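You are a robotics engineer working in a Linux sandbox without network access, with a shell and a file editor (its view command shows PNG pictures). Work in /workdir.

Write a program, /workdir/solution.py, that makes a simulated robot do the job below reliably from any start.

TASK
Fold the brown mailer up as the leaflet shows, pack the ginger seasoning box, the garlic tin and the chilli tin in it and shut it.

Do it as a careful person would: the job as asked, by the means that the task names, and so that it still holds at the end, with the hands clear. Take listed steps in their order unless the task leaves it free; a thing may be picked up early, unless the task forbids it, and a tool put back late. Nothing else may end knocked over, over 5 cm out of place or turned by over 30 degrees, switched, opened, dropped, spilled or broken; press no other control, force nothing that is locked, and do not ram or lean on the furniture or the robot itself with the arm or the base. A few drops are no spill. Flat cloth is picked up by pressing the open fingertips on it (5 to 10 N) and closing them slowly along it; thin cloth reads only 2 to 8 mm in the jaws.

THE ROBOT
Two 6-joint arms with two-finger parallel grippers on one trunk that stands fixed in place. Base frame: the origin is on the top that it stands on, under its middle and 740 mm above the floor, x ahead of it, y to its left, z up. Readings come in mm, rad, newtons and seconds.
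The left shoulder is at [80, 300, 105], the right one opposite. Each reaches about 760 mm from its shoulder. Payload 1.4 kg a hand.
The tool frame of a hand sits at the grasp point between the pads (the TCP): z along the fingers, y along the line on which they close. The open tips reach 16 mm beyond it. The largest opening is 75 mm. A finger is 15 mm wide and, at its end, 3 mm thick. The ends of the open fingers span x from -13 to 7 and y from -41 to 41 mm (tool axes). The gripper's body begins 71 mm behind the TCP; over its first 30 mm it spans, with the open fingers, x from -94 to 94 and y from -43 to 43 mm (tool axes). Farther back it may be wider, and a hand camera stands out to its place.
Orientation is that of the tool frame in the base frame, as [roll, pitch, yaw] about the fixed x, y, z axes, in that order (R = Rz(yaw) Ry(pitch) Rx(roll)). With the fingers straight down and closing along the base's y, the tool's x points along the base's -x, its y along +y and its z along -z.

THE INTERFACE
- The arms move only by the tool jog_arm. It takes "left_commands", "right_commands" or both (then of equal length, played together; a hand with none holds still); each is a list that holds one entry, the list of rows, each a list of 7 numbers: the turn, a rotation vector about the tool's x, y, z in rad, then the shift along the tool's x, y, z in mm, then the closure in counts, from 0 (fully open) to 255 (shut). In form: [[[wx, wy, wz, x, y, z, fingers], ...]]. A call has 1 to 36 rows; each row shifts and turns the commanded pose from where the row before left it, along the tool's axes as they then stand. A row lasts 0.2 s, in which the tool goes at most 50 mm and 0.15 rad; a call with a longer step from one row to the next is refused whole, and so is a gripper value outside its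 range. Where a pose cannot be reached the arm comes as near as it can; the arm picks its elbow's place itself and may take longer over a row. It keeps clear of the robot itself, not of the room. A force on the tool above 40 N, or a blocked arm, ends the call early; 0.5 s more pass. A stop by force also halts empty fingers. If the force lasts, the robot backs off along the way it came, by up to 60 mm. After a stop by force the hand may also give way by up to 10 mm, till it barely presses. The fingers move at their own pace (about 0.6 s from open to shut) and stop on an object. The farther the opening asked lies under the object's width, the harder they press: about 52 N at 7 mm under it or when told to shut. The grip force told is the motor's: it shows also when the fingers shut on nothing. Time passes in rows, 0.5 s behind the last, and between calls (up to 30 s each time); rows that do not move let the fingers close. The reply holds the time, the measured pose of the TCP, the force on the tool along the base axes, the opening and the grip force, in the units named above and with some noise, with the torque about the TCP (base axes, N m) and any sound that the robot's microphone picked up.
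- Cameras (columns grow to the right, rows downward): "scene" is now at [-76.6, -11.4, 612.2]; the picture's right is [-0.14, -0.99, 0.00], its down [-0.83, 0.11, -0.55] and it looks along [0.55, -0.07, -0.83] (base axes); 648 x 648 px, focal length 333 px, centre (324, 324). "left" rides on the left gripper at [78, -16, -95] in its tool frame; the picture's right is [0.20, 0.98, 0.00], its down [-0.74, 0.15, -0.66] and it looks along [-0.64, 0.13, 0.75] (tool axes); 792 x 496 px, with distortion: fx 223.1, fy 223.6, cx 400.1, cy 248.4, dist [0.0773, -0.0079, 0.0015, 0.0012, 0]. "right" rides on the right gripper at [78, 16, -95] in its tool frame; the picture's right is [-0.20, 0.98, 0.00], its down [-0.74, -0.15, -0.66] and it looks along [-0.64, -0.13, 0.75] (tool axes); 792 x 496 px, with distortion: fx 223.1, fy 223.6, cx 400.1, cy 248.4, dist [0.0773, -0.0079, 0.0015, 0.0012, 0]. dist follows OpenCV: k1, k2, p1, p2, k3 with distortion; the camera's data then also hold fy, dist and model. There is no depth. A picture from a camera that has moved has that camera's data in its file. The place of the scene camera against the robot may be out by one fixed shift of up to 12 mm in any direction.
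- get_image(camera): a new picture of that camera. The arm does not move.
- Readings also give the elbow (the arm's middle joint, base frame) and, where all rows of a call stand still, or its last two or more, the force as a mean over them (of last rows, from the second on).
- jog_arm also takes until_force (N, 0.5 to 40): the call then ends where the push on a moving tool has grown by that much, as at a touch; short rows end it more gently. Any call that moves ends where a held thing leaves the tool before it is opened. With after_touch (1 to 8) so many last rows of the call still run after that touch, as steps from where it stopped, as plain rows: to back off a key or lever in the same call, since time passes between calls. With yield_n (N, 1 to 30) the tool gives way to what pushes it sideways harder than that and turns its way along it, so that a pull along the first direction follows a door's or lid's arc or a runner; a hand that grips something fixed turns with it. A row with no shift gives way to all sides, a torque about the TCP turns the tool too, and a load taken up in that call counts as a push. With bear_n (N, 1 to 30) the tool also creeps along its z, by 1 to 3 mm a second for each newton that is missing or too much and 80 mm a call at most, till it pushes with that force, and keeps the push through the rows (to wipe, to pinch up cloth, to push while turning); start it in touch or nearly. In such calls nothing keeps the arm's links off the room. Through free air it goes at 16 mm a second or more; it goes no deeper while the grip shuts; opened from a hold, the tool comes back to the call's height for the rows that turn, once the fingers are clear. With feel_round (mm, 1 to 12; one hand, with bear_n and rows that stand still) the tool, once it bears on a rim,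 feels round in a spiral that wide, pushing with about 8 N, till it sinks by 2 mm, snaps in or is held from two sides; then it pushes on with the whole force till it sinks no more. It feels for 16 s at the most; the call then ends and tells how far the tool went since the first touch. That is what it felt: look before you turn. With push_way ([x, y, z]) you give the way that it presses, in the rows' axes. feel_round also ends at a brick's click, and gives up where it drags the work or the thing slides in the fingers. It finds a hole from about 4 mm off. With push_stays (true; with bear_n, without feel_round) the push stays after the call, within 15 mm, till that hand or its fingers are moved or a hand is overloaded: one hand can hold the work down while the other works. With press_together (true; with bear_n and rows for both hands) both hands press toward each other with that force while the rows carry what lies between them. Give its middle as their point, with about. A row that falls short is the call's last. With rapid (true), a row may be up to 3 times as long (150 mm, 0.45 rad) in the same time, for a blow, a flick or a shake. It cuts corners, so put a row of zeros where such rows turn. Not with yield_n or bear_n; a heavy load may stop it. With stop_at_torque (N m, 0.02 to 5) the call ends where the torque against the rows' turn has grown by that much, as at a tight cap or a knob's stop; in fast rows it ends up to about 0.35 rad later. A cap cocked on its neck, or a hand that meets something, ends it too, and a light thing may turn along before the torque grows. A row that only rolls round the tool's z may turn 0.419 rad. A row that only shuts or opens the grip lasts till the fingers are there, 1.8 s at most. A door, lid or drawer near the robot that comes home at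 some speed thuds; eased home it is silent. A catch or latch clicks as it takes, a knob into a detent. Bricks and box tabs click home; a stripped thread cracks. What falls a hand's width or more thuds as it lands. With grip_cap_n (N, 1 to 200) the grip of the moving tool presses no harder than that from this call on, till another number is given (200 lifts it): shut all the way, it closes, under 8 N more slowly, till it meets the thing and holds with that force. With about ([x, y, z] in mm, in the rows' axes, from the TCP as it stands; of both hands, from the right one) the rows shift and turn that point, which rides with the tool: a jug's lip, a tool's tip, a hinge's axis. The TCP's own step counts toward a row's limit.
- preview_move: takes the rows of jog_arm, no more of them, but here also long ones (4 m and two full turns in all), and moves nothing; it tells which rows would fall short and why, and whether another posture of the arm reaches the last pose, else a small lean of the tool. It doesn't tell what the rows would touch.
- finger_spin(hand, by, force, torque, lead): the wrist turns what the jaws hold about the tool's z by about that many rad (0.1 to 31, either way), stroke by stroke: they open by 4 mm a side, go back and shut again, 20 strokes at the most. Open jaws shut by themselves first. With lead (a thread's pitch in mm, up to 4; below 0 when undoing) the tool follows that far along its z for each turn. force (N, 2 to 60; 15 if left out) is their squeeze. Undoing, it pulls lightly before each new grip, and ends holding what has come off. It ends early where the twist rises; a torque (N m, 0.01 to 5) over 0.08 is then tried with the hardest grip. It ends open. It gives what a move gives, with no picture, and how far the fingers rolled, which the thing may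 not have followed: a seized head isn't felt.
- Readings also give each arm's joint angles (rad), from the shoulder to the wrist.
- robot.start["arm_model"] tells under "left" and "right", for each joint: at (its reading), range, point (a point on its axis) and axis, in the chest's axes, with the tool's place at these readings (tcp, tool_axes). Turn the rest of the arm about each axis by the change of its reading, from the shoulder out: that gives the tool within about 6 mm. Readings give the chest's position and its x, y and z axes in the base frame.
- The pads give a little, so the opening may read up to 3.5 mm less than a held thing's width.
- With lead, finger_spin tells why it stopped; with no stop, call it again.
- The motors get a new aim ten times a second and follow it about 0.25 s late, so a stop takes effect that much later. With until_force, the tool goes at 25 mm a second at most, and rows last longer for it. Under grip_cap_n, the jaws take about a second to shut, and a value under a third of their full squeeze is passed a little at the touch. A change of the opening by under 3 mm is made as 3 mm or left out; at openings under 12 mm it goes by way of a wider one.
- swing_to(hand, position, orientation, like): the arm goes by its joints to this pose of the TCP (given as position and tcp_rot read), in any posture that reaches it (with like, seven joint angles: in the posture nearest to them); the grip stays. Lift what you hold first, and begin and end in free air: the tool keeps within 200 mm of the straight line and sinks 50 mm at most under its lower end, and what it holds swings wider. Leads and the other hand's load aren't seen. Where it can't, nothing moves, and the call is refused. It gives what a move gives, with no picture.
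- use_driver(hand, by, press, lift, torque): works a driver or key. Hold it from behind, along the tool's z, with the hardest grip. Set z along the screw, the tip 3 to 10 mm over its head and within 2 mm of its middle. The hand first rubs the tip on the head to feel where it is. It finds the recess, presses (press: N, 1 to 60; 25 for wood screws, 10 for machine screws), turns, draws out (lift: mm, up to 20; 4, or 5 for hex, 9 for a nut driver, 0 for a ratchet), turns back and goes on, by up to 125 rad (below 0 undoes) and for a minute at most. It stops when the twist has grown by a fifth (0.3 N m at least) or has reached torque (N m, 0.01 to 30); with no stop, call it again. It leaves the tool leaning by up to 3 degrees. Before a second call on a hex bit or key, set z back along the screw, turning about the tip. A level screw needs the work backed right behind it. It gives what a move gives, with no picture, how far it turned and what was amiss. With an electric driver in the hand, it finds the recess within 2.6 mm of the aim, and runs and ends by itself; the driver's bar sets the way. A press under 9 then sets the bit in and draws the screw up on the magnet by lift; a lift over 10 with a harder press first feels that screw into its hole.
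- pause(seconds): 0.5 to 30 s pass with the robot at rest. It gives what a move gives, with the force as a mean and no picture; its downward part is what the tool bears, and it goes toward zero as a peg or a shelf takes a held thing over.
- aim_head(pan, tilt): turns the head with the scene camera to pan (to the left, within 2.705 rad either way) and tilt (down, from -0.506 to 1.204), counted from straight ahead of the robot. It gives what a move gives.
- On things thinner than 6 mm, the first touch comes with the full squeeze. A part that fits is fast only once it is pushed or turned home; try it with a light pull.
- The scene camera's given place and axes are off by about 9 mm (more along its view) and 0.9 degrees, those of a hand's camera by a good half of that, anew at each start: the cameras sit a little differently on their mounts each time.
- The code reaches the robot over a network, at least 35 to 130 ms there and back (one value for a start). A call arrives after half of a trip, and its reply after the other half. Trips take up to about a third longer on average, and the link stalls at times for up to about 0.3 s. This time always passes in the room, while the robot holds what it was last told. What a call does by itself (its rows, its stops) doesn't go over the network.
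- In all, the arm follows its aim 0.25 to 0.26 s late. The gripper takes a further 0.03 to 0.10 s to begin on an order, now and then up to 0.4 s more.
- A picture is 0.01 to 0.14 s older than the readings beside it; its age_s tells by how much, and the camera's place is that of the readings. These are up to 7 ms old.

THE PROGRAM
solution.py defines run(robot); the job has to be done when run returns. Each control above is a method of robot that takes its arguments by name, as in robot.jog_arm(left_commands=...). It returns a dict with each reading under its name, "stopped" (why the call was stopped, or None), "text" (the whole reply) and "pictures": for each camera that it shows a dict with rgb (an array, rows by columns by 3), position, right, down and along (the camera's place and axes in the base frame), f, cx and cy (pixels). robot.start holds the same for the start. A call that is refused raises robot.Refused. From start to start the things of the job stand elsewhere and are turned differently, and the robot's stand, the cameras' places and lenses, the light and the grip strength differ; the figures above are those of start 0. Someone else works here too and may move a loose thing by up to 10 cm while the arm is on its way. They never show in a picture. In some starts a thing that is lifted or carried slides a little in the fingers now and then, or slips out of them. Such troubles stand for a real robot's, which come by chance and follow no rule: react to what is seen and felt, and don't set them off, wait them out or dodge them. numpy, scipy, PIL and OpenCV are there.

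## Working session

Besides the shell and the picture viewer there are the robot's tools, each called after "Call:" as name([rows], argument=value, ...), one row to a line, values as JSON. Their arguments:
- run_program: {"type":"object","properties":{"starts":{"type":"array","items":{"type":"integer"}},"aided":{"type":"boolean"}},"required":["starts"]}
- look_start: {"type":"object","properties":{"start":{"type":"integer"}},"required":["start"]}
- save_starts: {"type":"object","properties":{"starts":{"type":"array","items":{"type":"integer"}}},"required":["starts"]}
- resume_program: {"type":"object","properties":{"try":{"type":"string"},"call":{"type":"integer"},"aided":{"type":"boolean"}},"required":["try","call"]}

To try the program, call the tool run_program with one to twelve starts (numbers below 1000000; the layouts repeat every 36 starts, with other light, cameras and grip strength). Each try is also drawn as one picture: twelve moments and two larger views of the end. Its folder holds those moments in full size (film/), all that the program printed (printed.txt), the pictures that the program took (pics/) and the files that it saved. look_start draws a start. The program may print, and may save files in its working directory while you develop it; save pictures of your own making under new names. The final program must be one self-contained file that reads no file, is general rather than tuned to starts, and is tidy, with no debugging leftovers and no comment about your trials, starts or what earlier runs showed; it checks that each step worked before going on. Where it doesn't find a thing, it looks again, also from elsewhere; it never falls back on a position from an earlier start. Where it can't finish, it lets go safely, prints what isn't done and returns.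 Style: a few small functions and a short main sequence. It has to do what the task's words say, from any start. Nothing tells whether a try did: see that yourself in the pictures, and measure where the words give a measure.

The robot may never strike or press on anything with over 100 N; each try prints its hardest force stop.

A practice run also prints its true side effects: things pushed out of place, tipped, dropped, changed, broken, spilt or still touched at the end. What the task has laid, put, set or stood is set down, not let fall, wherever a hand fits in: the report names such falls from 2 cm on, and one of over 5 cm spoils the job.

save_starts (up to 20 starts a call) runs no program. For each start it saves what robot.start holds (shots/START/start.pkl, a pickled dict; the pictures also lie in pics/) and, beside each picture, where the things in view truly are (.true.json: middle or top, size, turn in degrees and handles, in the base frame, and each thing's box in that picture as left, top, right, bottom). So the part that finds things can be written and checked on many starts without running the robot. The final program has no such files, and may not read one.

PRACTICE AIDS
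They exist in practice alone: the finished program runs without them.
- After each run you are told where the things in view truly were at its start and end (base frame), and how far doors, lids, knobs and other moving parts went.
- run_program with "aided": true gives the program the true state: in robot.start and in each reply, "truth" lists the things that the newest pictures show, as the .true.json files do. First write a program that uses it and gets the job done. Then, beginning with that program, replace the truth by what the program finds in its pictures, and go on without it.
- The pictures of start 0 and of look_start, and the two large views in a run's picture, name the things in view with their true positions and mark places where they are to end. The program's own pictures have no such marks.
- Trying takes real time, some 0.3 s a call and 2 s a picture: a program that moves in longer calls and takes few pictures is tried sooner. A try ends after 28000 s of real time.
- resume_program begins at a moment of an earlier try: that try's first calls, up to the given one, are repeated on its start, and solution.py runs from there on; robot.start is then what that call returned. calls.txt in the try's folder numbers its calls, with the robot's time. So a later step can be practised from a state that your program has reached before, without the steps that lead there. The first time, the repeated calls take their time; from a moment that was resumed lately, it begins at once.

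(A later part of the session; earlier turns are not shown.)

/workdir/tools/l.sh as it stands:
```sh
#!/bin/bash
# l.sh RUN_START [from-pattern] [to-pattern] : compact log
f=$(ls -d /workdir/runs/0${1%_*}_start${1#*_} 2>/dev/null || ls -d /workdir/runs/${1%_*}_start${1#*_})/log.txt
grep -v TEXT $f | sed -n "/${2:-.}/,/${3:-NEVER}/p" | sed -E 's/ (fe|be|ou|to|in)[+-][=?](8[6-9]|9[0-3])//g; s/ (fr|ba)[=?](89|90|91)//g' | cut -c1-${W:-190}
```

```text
truly, at the end (base frame, mm): brown mailer middle [267.0, -110.0, 2.0], turned -91.0 degrees; brown mailer right wall top middle [266.0, -205.0, 65.0], turned to 90.5 degrees (shut 90.0, open 0.0); brown mailer right lid wing middle [267.0, -197.0, 39.0], turned to 90.3 degrees (shut 90.0, open 0.0); brown mailer right outer wall middle [266.0, -209.0, 33.0], turned to 89.6 degrees (shut 90.0, open 0.0); brown mailer right inner wall middle [266.0, -201.0, 33.0], turned to 88.8 degrees (shut 90.0, open 0.0); brown mailer lid middle [267.0, -110.0, 62.0], turned to 91.2 degrees (shut 90.0, open 0.0); brown mailer front wall middle [210.0, -109.0, 33.0], turned to 89.2 degrees (shut 90.0, open 0.0); brown mailer tuck flap middle [213.0, -109.0, 32.0], turned to 88.4 degrees (shut 90.0, open 0.0); brown mailer back wall middle [323.0, -111.0, 33.0], turned to 91.1 degrees (shut 90.0, open 0.0); brown mailer left wall top middle [268.0, -15.0, 65.0], turned to 88.4 degrees (shut 90.0, open 0.0); brown mailer left lid wing middle [269.0, -25.0, 39.0], turned to 94.3 degrees (shut 90.0, open 0.0); brown mailer left inner wall middle [268.0, -19.0, 34.0], turned to 91.0 degrees (shut 90.0, open 0.0); brown mailer left outer wall middle [268.0, -11.0, 33.0], turned to 89.6 degrees (shut 90.0, open 0.0); white prep board middle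 [284.0, 104.0, 4.0], turned 100.0 degrees; mailer leaflet middle [-166.0, -281.0, 133.0], turned 88.0 degrees
truly, parts that move: brown mailer left front ear turns from 90 (shut) to 0 (open) degrees: -0 at the start, -0 to 152.6 on the way, 89.5 at the end; brown mailer front wall turns from 90 (shut) to 0 (open) degrees: 0 at the start, 0 to 106.9 on the way, 89.2 at the end; brown mailer left outer wall turns from 90 (shut) to 0 (open) degrees: -0 at the start, -0.1 to 90.4 on the way, 89.6 at the end; brown mailer left wall top turns from 90 (shut) to 0 (open) degrees: 0 at the start, -0.1 to 97 on the way, 88.4 at the end; brown mailer left inner wall turns from 90 (shut) to 0 (open) degrees: 0 at the start, 0 to 112.4 on the way, 91 at the end; brown mailer left back ear turns from 90 (shut) to 0 (open) degrees: 0 at the start, -29.3 to 144.3 on the way, 89.5 at the end; brown mailer back wall turns from 90 (shut) to 0 (open) degrees: -0 at the start, -0.3 to 148.6 on the way, 91.1 at the end; brown mailer right front ear turns from 90 (shut) to 0 (open) degrees: -0 at the start, -0 to 155.4 on the way, 89.5 at the end
DONE 926

start 174: the program ran to its end; ended at 920 s after 594 calls; force stops 1, the hardest at 40 N; side effects: none; picture: runs/056_start174/film.png
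truly, at the start (base frame, mm): brown mailer middle [214.0, -154.0, 2.0], turned 103.0 degrees; ginger seasoning box middle [304.0, 374.0, 17.0], turned 174.0 degrees; brown mailer inside top [210.0, -155.0, 3.0], turned 103.0 degrees; garlic tin middle [294.0, 284.0, 17.0], turned 174.0 degrees; chilli tin middle [285.0, 195.0, 17.0], turned 174.0 degrees; brown mailer left front ear middle [325.0, -251.0, 2.0], turned to -0.0 degrees (shut 90.0, open 0.0); white prep board middle [294.0, 284.0, 4.0], turned 174.0 degrees; brown mailer left wall top middle [251.0, -315.0, 2.0], turned to 0.0 degrees (shut 90.0, open 0.0); brown mailer left inner wall middle [259.0, -348.0, 2.0], turned to 0.0 degrees (shut 90.0, open 0.0); brown mailer left outer wall middle [243.0, -281.0, 2.0], turned to -0.0 degrees (shut 90.0, open 0.0); brown mailer front wall middle [299.0, -134.0, 2.0], turned to 0.0 degrees (shut 90.0, open 0.0); brown mailer left back ear middle [156.0, -290.0, 2.0], turned to 0.0 degrees (shut 90.0, open 0.0); brown mailer back wall middle [128.0, -174.0, 2.0], turned to -0.0 degrees (shut 90.0, open 0.0); brown mailer right front ear middle [271.0, -18.0, 2.0], turned to -0.0 degrees (shut 90.0, open 0.0); brown mailer left lid wing middle [68.0, -301.0, 2.0], turned to 0.0 degrees (shut 90.0, open 0.0); brown mailer right inner wall middle [169.0, 40.0, 2.0], turned to 0.0 degrees (shut 90.0, open 0.0)
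truly, at the end (base frame, mm): brown mailer right wall top middle [267.0, -68.0, 65.0], turned to 89.6 degrees (shut 90.0, open 0.0); brown mailer right outer wall middle [267.0, -71.0, 33.0], turned to 89.6 degrees (shut 90.0, open 0.0); brown mailer right inner wall middle [267.0, -64.0, 34.0], turned to 89.7 degrees (shut 90.0, open 0.0); brown mailer right lid wing middle [268.0, -58.0, 39.0], turned to 94.9 degrees (shut 90.0, open 0.0); brown mailer left wall top middle [268.0, 123.0, 65.0], turned to 88.7 degrees (shut 90.0, open 0.0); brown mailer lid middle [268.0, 27.0, 62.0], turned to 91.2 degrees (shut 90.0, open 0.0); white prep board middle [305.0, 312.0, 4.0], turned 175.0 degrees; brown mailer front wall middle [211.0, 28.0, 33.0], turned to 89.2 degrees (shut 90.0, open 0.0); brown mailer tuck flap middle [214.0, 28.0, 32.0], turned to 88.4 degrees (shut 90.0, open 0.0); brown mailer back wall middle [324.0, 27.0, 33.0], turned to 91.2 degrees (shut 90.0, open 0.0); brown mailer left outer wall middle [269.0, 126.0, 33.0], turned to 89.6 degrees (shut 90.0, open 0.0); brown mailer left lid wing middle [269.0, 114.0, 39.0], turned to 92.1 degrees (shut 90.0, open 0.0); brown mailer left inner wall middle [268.0, 119.0, 34.0], turned to 90.6 degrees (shut 90.0, open 0.0); mailer leaflet middle [-195.0, -158.0, 133.0], turned 84.0 degrees
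truly, parts that move: brown mailer left front ear turns from 90 (shut) to 0 (open) degrees: -0 at the start, -0 to 157 on the way, 89.5 at the end; brown mailer left wall top turns from 90 (shut) to 0 (open) degrees: 0 at the start, -0.1 to 95.2 on the way, 88.7 at the end; brown mailer left inner wall turns from 90 (shut) to 0 (open) degrees: 0 at the start, 0 to 111.2 on the way, 90.6 at the end; brown mailer left outer wall turns from 90 (shut) to 0 (open) degrees: -0 at the start, -0 to 90.4 on the way, 89.6 at the end; brown mailer front wall turns from 90 (shut) to 0 (open) degrees: 0 at the start, 0 to 106.7 on the way, 89.2 at the end; brown mailer left back ear turns from 90 (shut) to 0 (open) degrees: 0 at the start, -27.8 to 143.2 on the way, 89.5 at the end; brown mailer back wall turns from 90 (shut) to 0 (open) degrees: -0 at the start, -0.1 to 148.2 on the way, 91.2 at the end; brown mailer right front ear turns from 90 (shut) to 0 (open) degrees: -0 at the start, -0 to 155.8 on the way, 89.5 at the end
DONE 920
```

```bash
cd /workdir; W=150 tools/l.sh 56_168 'MARK pack_garlic' '#525' | sed -E 's/\| T.*//; s/ B\(.*//; s/gi\([^)]*\)-?[0-9]+ //; s/ch\(.*//' | grep -v "LOOK\|withdraw R\|free_hands" | cut -c1-110 | head -70
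```

```text
#426 t=704 MARK pack_garlic 
#427 FIND find_packed garlic None ga(313,338,17)171 
#431 FIND find_goods garlic ('(307,341,8)', 180) ga(313,338,17)171 
#434 pick L(301,340,83) e(-2,0,-3) F(2,1,2) g75  
#435 FIND find_goods garlic ('(304,341,8)', 0) ga(313,338,17)171 
#438 pick L(301,341,83) e(1,1,-3) F(0,0,-1) g75  
#439 pick L(300,340,40) e(0,0,-2) F(0,0,1) g75  
#440 pick L(300,340,40) e(0,0,-1) F(2,0,0) g75  
#441 FIND find_goods garlic ('(306,340,8)', 180) ga(313,338,17)171 
#442 pick L(302,339,15) e(2,-1,0) F(0,0,2) g75  
#443 pick L(301,340,15) e(1,0,-1) F(1,1,-1) g75  
#447 pick L(300,340,16) e(-1,0,0) F(3,1,0) g0  
#447 t=722 PRINT Trouble at pack garlic - the garlic is not in the hand 
#450 withdraw L(273,336,122) e(2,1,0) F(1,1,-1) g20  
#456 FIND find_packed garlic None ga(336,345,17)-171 
#460 FIND find_goods garlic ('(329,347,8)', 180) ga(336,345,17)-171 
#463 pick L(324,346,87) e(-1,-1,1) F(1,-1,1) g75  
#464 FIND find_goods garlic ('(329,347,8)', 180) ga(336,345,17)-171 
#467 pick L(324,346,87) e(-1,-1,1) F(0,0,1) g75  
#468 pick L(324,346,42) e(-1,0,1) F(0,0,1) g75  
#469 FIND find_goods garlic ('(329,346,8)', 180) ga(336,345,17)-171 
#470 pick L(324,346,15) e(-1,0,0) F(0,0,1) g75  
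#471 pick L(324,345,15) e(-1,-1,-1) F(0,0,0) g0  
#471 t=746 PRINT Trouble at pack garlic - the garlic is not in the hand 
#474 withdraw L(299,341,122) e(2,0,1) F(-1,0,-1) g20  
#480 FIND find_packed garlic None ga(355,350,17)-154 
#484 FIND find_goods garlic ('(348,352,8)', 180) ga(355,350,17)-154 
#487 pick L(341,352,85) e(-3,0,-1) F(1,1,1) g75  
#488 FIND find_goods garlic ('(350,353,8)', 180) ga(355,350,17)-154 
#491 pick L(345,353,85) e(-1,1,-1) F(-2,-1,0) g75  
#492 pick L(345,353,41) e(-1,0,-1) F(1,0,1) g75  
#493 FIND find_goods garlic ('(349,351,8)', 174) ga(355,350,17)-154 
#494 pick L(345,353,15) e(-1,0,-1) F(-1,-1,2) g75  
#495 pick L(345,351,14) e(-1,-1,-2) F(0,0,0) g0  
#495 t=770 PRINT Trouble at pack garlic - the garlic is not in the hand 
#498 withdraw L(320,348,121) e(2,1,0) F(1,0,0) g20  
#504 FIND find_packed garlic None ga(377,356,17)-130 
#508 FIND find_goods garlic ('(370,359,8)', 180) ga(377,356,17)-130 
#511 pick L(365,360,85) e(-1,2,0) F(0,0,1) g75  
#512 FIND find_goods garlic ('(371,359,8)', 180) ga(377,356,17)-130 
#515 pick L(368,360,85) e(1,1,0) F(-1,1,1) g75  
#516 pick L(365,359,41) e(-2,1,-1) F(0,0,1) g75  
#517 pick L(366,358,40) e(-1,0,-1) F(2,1,-1) g75  
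#518 pick L(367,359,41) e(0,0,-1) F(-2,0,-1) g75  
#519 FIND find_goods garlic ('(368,356,8)', 180) ga(377,356,17)-130 
#520 pick L(368,359,17) e(1,1,1) F(0,0,2) g75  
#521 pick L(368,359,16) e(1,0,0) F(1,-1,0) g0  
#521 t=795 PRINT Trouble at pack garlic - the garlic is not in the hand 
#524 withdraw L(341,354,122) e(0,1,-1) F(0,0,-2) g20  
#530 FIND find_packed garlic None ga(451,370,-731)-156 
#534 FIND find_goods garlic None ga(451,370,-731)-156 
#535 FIND find_goods garlic None ga(451,370,-731)-156 
#539 FIND find_goods garlic None ga(451,370,-731)-156 
#543 FIND find_goods garlic None ga(451,370,-731)-156 
#547 FIND find_goods garlic None ga(451,370,-731)-156 
#551 FIND find_goods garlic None ga(451,370,-731)-156 
#555 FIND find_goods garlic None ga(451,370,-731)-156 
#555 t=823 PRINT Trouble at pack garlic - the garlic is not to be seen 
#555 t=823 FAILED pack garlic and what comes after it 
#555 t=823 MARK failed 
```

```bash
cd /workdir; for s in 146 158; do W=150 tools/l.sh 56_$s 'PROVOKED' | sed -E 's/\| T.*//; s/ B\(.*//; s/ga\(.*//' | grep -E "slide|find_" | head -14 | cut -c1-130; done; W=150 tools/l.sh 56_160 'PROVOKED' 'MARK fold_flaps' | sed -E 's/\| T.*//; s/ B\(.*//' | grep -E "slide|find_" | head -24 | cut -c1-130
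```

```text
#384 FIND find_packed ginger ('(284,56,0)', 181) gi(276,55,12)2 
#391 slide L(273,187,93) e(-1,1,1) F(0,0,1) g0  
#392 slide L(284,60,89) e(0,1,0) F(-1,2,0) g0  
#393 slide L(287,55,47) e(3,-4,1) F(0,0,2) g0  
#394 slide L(289,56,46) e(5,-3,1) F(-2,1,0) g0  
#395 slide L(288,57,46) e(4,-3,0) F(0,-1,2) g0  
#396 slide L(288,57,46) e(4,-3,0) F(1,-1,2) g0  
#399 slide L(278,67,18) e(-6,7,5) F(0,1,4) g0 STOP stopped in row 11 (left hand): the force on the tool changed 
#400 slide L(279,68,17) e(3,-2,4) F(0,-1,16) g0  
#401 slide L(277,66,17) e(-1,8,3) F(-1,4,13) g0  
#402 slide L(277,66,17) e(-2,8,3) F(0,2,13) g0  
#403 slide L(278,66,17) e(-2,9,3) F(-2,2,13) g0  
#404 slide L(280,65,89) e(2,-1,1) F(0,0,0) g0  
#405 slide L(274,187,91) e(0,1,-1) F(2,-1,1) g0  
#409 FIND find_packed ginger None gi(275,93,9)2 
#413 FIND find_goods ginger None gi(275,93,9)2 
#414 FIND find_goods ginger ('(266,91,8)', 2) gi(275,93,9)2 
#416 slide L(268,122,92) e(1,0,-1) F(1,1,1) g0  
#417 slide L(263,90,90) e(0,0,-1) F(0,2,-2) g0  
#418 slide L(262,91,46) e(0,0,-1) F(0,0,0) g0  
#421 slide L(261,91,16) e(-1,0,2) F(-1,1,5) g0 STOP stopped in row 12 (left hand): the force on the tool changed 
#422 slide L(260,92,14) e(5,-3,4) F(-1,1,14) g0  
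#423 slide L(260,94,14) e(14,-13,6) F(2,-3,12) g0  
#424 slide L(259,92,14) e(12,-12,6) F(2,0,9) g0  
#425 slide L(260,92,14) e(11,-11,6) F(0,0,10) g0  
#426 slide L(262,91,86) e(2,-1,0) F(0,1,-1) g0  
#427 slide L(267,122,92) e(0,0,0) F(1,-2,1) g0  
#430 t=664 RESULT slide None gi(275,93,9)2 
#486 FIND find_packed chilli None gi(274,-34,12)-180 ga(272,-83,12)9 ch(187,257,17)91
#490 FIND find_goods chilli None gi(274,-34,12)-180 ga(272,-83,12)9 ch(187,257,17)91
#491 FIND find_goods chilli ('(187,260,8)', 45) gi(274,-34,12)-180 ga(272,-83,12)9 ch(187,257,17)91
#496 FIND find_goods chilli ('(186,260,8)', 90) gi(274,-34,12)-180 ga(272,-83,12)9 ch(187,257,17)91
#503 FIND find_goods chilli ('(186,260,8)', 180) gi(274,-34,12)-180 ga(272,-83,12)9 ch(187,257,17)91
#521 FIND find_packed chilli ('(272,15,0)', 180) gi(275,-36,12)-180 ga(273,-85,12)9 ch(273,13,12)-22
#522 FIND find_packed garlic ('(273,-84,0)', 180) gi(275,-36,12)-180 ga(273,-85,12)9 ch(273,13,12)-22
```

```bash
cd /workdir; W=190 tools/l.sh 56_160 '#460' '#486' | sed -E 's/\| T(\([^)]*\)).*/\1/; s/ B\(.*//' | cut -c1-150; W=150 tools/l.sh 56_172 'MARK pack_garlic' '#440' | sed -E 's/\| T.*//; s/ B\(.*//; s/gi\([^)]*\)-?[0-9]+ //; s/ch\(.*//' | grep -v "LOOK\|withdraw R\|free_hands" | cut -c1-110; python3 tools/v.py -n 2 -c 200 100 600 400 -k 2 56_168:435,441
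```

```text
#403 t=615 MARK pack_garlic 
#404 FIND find_packed garlic None ga(177,527,17)98 
#408 FIND find_goods garlic ('(177,528,8)', 90) ga(177,527,17)98 
#411 pick L(168,524,84) e(-8,0,-2) F(1,2,0) g75  
#412 FIND find_goods garlic ('(177,528,8)', 90) ga(177,527,17)98 
#415 pick L(168,524,84) e(-7,0,-2) F(1,2,0) g75  
#416 pick L(168,524,40) e(-7,-1,-2) F(-1,0,1) g75  
#417 pick L(174,524,40) e(-2,0,-2) F(-1,-2,-2) g75  
#418 pick L(174,527,42) e(-1,2,0) F(0,0,-1) g75  
#419 pick L(175,526,42) e(0,2,1) F(-2,-1,-1) g75  
#420 FIND find_goods garlic ('(176,530,8)', 45) ga(177,527,17)98 
#421 pick L(174,524,16) e(-1,0,0) F(1,0,1) g75  
#422 pick L(175,523,14) e(0,-1,-1) F(0,1,0) g49  
#423 pick L(177,525,45) e(2,0,1) F(0,1,-1) g49  
#423 t=636 RESULT pick None ga(179,528,47)98 
#429 put L(271,174,46) e(0,-3,1) F(1,1,0) g0  
#429 t=645 PRINT Trouble at pack garlic - the garlic is not in the hand 
#432 withdraw L(271,201,152) e(1,-1,0) F(-2,0,-2) g20  
#438 FIND find_packed garlic None ga(277,243,9)-25 
#442 FIND find_goods garlic None ga(277,243,9)-25 
#443 FIND find_goods garlic ('(272,240,8)', 45) ga(277,243,9)-25 
#446 pick L(267,239,86) e(-2,-1,0) F(0,-1,1) g75  
#447 FIND find_goods garlic ('(276,242,0)', 180) ga(277,243,9)-25 
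#450 pick L(271,242,78) e(-1,-1,0) F(0,0,2) g75  
#451 pick L(271,243,32) e(-1,1,-1) F(-1,-1,2) g75  
#452 pick L(271,242,33) e(-1,-1,-1) F(-2,1,-1) g75  
#453 FIND find_goods garlic ('(277,242,0)', 180) ga(277,243,9)-25 
#454 pick L(270,242,9) e(-2,-1,1) F(1,0,0) g75  
#455 pick L(271,243,7) e(-1,0,-1) F(-1,0,0) g75  
#456 pick L(271,243,7) e(-1,0,-1) F(0,-1,0) g49  
#457 pick L(275,242,37) e(3,-1,1) F(0,0,-2) g49  
#457 t=671 RESULT pick None ga(280,241,38)-25t1 
#463 put L(272,177,45) e(1,1,-1) F(-1,1,-1) g49  
#464 put L(283,-56,90) e(-1,-1,1) F(-1,2,-1) g49  
#465 put L(283,-55,46) e(0,0,0) F(0,0,0) g49  
#466 put L(284,-46,15) e(1,1,-1) F(2,-3,0) g49  
#467 put L(283,-45,11) e(0,1,1) F(1,0,6) g49  
#468 put L(284,-45,11) e(0,1,0) F(0,0,1) g57  
#469 put L(274,176,94) e(2,-1,2) F(2,-1,0) g57  
#469 t=691 RESULT put None ga(282,-48,12)-96 
#474 FIND find_packed garlic ('(287,-49,0)', 183) ga(282,-48,12)-96 
#474 t=693 MARK pack_chilli 
#475 FIND find_packed chilli None ga(282,-48,12)-96 
#479 FIND find_goods chilli ('(85,514,8)', 90) ga(282,-48,12)-96 
#482 pick L(82,509,87) e(-2,-1,2) F(0,2,1) g75  
#483 FIND find_goods chilli ('(86,516,8)', 90) ga(282,-48,12)-96 
#486 pick L(84,513,86) e(-2,0,1) F(0,-1,-1) g75  
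#487 pick L(85,512,42) e(-1,0,1) F(0,0,1) g75  
#488 FIND find_goods chilli ('(87,515,8)', 90) ga(282,-48,12)-96 
#489 pick L(84,512,16) e(-1,0,1) F(0,0,1) g75  
#490 pick L(84,512,15) e(-1,0,0) F(0,0,2) g49  
#491 pick L(84,513,44) e(-1,1,1) F(0,0,-1) g49  
#491 t=709 RESULT pick None ga(282,-48,12)-96 
#495 put L(269,177,47) e(-2,1,2) F(-1,-1,0) g49  
#496 put L(276,58,88) e(-2,0,0) F(-1,1,-1) g49  
#497 put L(278,59,47) e(0,1,1) F(-1,0,0) g49  
#498 put L(278,51,16) e(0,1,1) F(-2,2,-1) g49  
#499 put L(278,51,10) e(0,2,0) F(0,1,1) g49  
#500 put L(278,51,10) e(0,2,0) F(-1,1,0) g57  
#501 put L(270,176,93) e(-2,0,1) F(1,0,1) g57  
#501 t=727 RESULT put None ga(282,-48,12)-96 
#506 FIND find_packed chilli ('(279,50,0)', 183) ga(282,-48,12)-96 
#506 t=729 MARK pack_garlic2 
#507 FIND find_packed garlic ('(285,-49,0)', 183) ga(282,-48,12)-96 
#507 t=729 MARK fold_flaps_right 
#510 grip_front L(220,45,137) e(-2,0,2) F(0,0,0) g40  
#511 grip_front L(221,46,40) e(-1,0,0) F(-1,0,1) g40  
#512 grip_front L(222,46,39) e(0,1,-1) F(-3,2,1) g3  
#513 hold_front L(221,99,41) e(0,2,1) F(1,-1,0) g3  
#514 hold_front L(220,100,38) e(7,-10,9) F(3,2,9) g3  
#518 fold_tuck R(353,-60,207) e(0,0,-2) F(0,-1,1) g50  
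#519 fold_tuck R(353,-10,198) e(1,1,-2) F(0,-1,1) g2  
#521 fold_tuck R(348,-9,163) e(-4,2,2) F(-3,-2,0) g2  
#522 fold_tuck R(318,-61,192) e(2,-1,3) F(2,1,1) g40  
#531 fold_wing R(377,-127,112) e(1,-1,0) F(-3,1,-1) g0  
#533 fold_wing R(339,-1,115) e(2,-2,-1) F(1,-9,1) g16  
#534 fold_wing R(321,-108,118) e(3,0,-1) F(-2,0,-1) g68  
#539 t=791 MARK fold_flaps_left 
#540 release_front L(225,98,131) e(2,-2,1) F(0,0,0) g40  
#549 grip_front R(225,-3,133) e(-1,1,-1) F(-2,-2,-1) g40  
#550 grip_front R(227,-6,39) e(0,-1,-1) F(1,0,1) g40  
#551 grip_front R(227,-6,37) e(0,-2,-2) F(0,1,3) g3  
#552 hold_front R(208,-90,38) e(-2,-3,-2) F(1,2,0) g3  
#553 hold_front R(207,-92,35) e(5,9,6) F(-2,-1,16) g3  
#560 fold_wing L(348,142,116) e(-1,-1,0) F(0,0,1) g0  
#562 fold_wing L(318,17,115) e(3,3,0) F(0,7,0) g14  
#563 fold_wing L(295,123,117) e(3,1,1) F(-2,0,-1) g68  
#568 t=830 MARK shut 
#569 hold_front R(210,-25,38) e(-3,-3,-2) F(-1,-2,-1) g3  
#570 hold_front R(209,-26,35) e(3,12,8) F(0,-3,19) g3  
#572 release_front R(214,-20,131) e(2,2,1) F(-2,-1,-2) g39  
#579 hold_rim R(268,-106,168) e(0,-1,-2) F(0,0,0) g0  
#580 hold_rim R(267,-65,70) e(-1,1,-1) F(-1,0,0) g0  
#581 hold_rim R(266,-66,61) e(-2,14,15) F(-1,-2,15) g0  
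#586 press_lid L(347,29,204) e(-1,1,1) F(-3,3,-2) g0  
#588 press_lid L(239,28,94) e(4,-2,4) F(1,0,2) g0  
#589 press_lid L(279,28,197) e(2,-1,2) F(-1,1,-2) g0  
#597 tuck_in L(237,29,183) e(0,0,2) F(-3,1,-1) g65  
#598 tuck_in L(236,29,137) e(-1,0,2) F(1,-2,2) g65  
#599 tuck_in L(237,29,136) e(0,0,0) F(0,-1,0) g65  
#603 tuck_in L(200,32,62) e(10,-5,2) F(1,2,7) g70  
#604 tuck_in L(204,29,141) e(4,0,-1) F(-2,2,-1) g70  
#608 shut R(270,-64,69) e(2,1,0) F(0,0,-1) g0  
#609 shut R(274,-110,187) e(6,2,-2) F(-1,0,-2) g0  
#615 FIND looks_shut  True ga(265,-16,12)-99 
#615 t=914 MARK tidy 
#615 t=914 MARK end 
```

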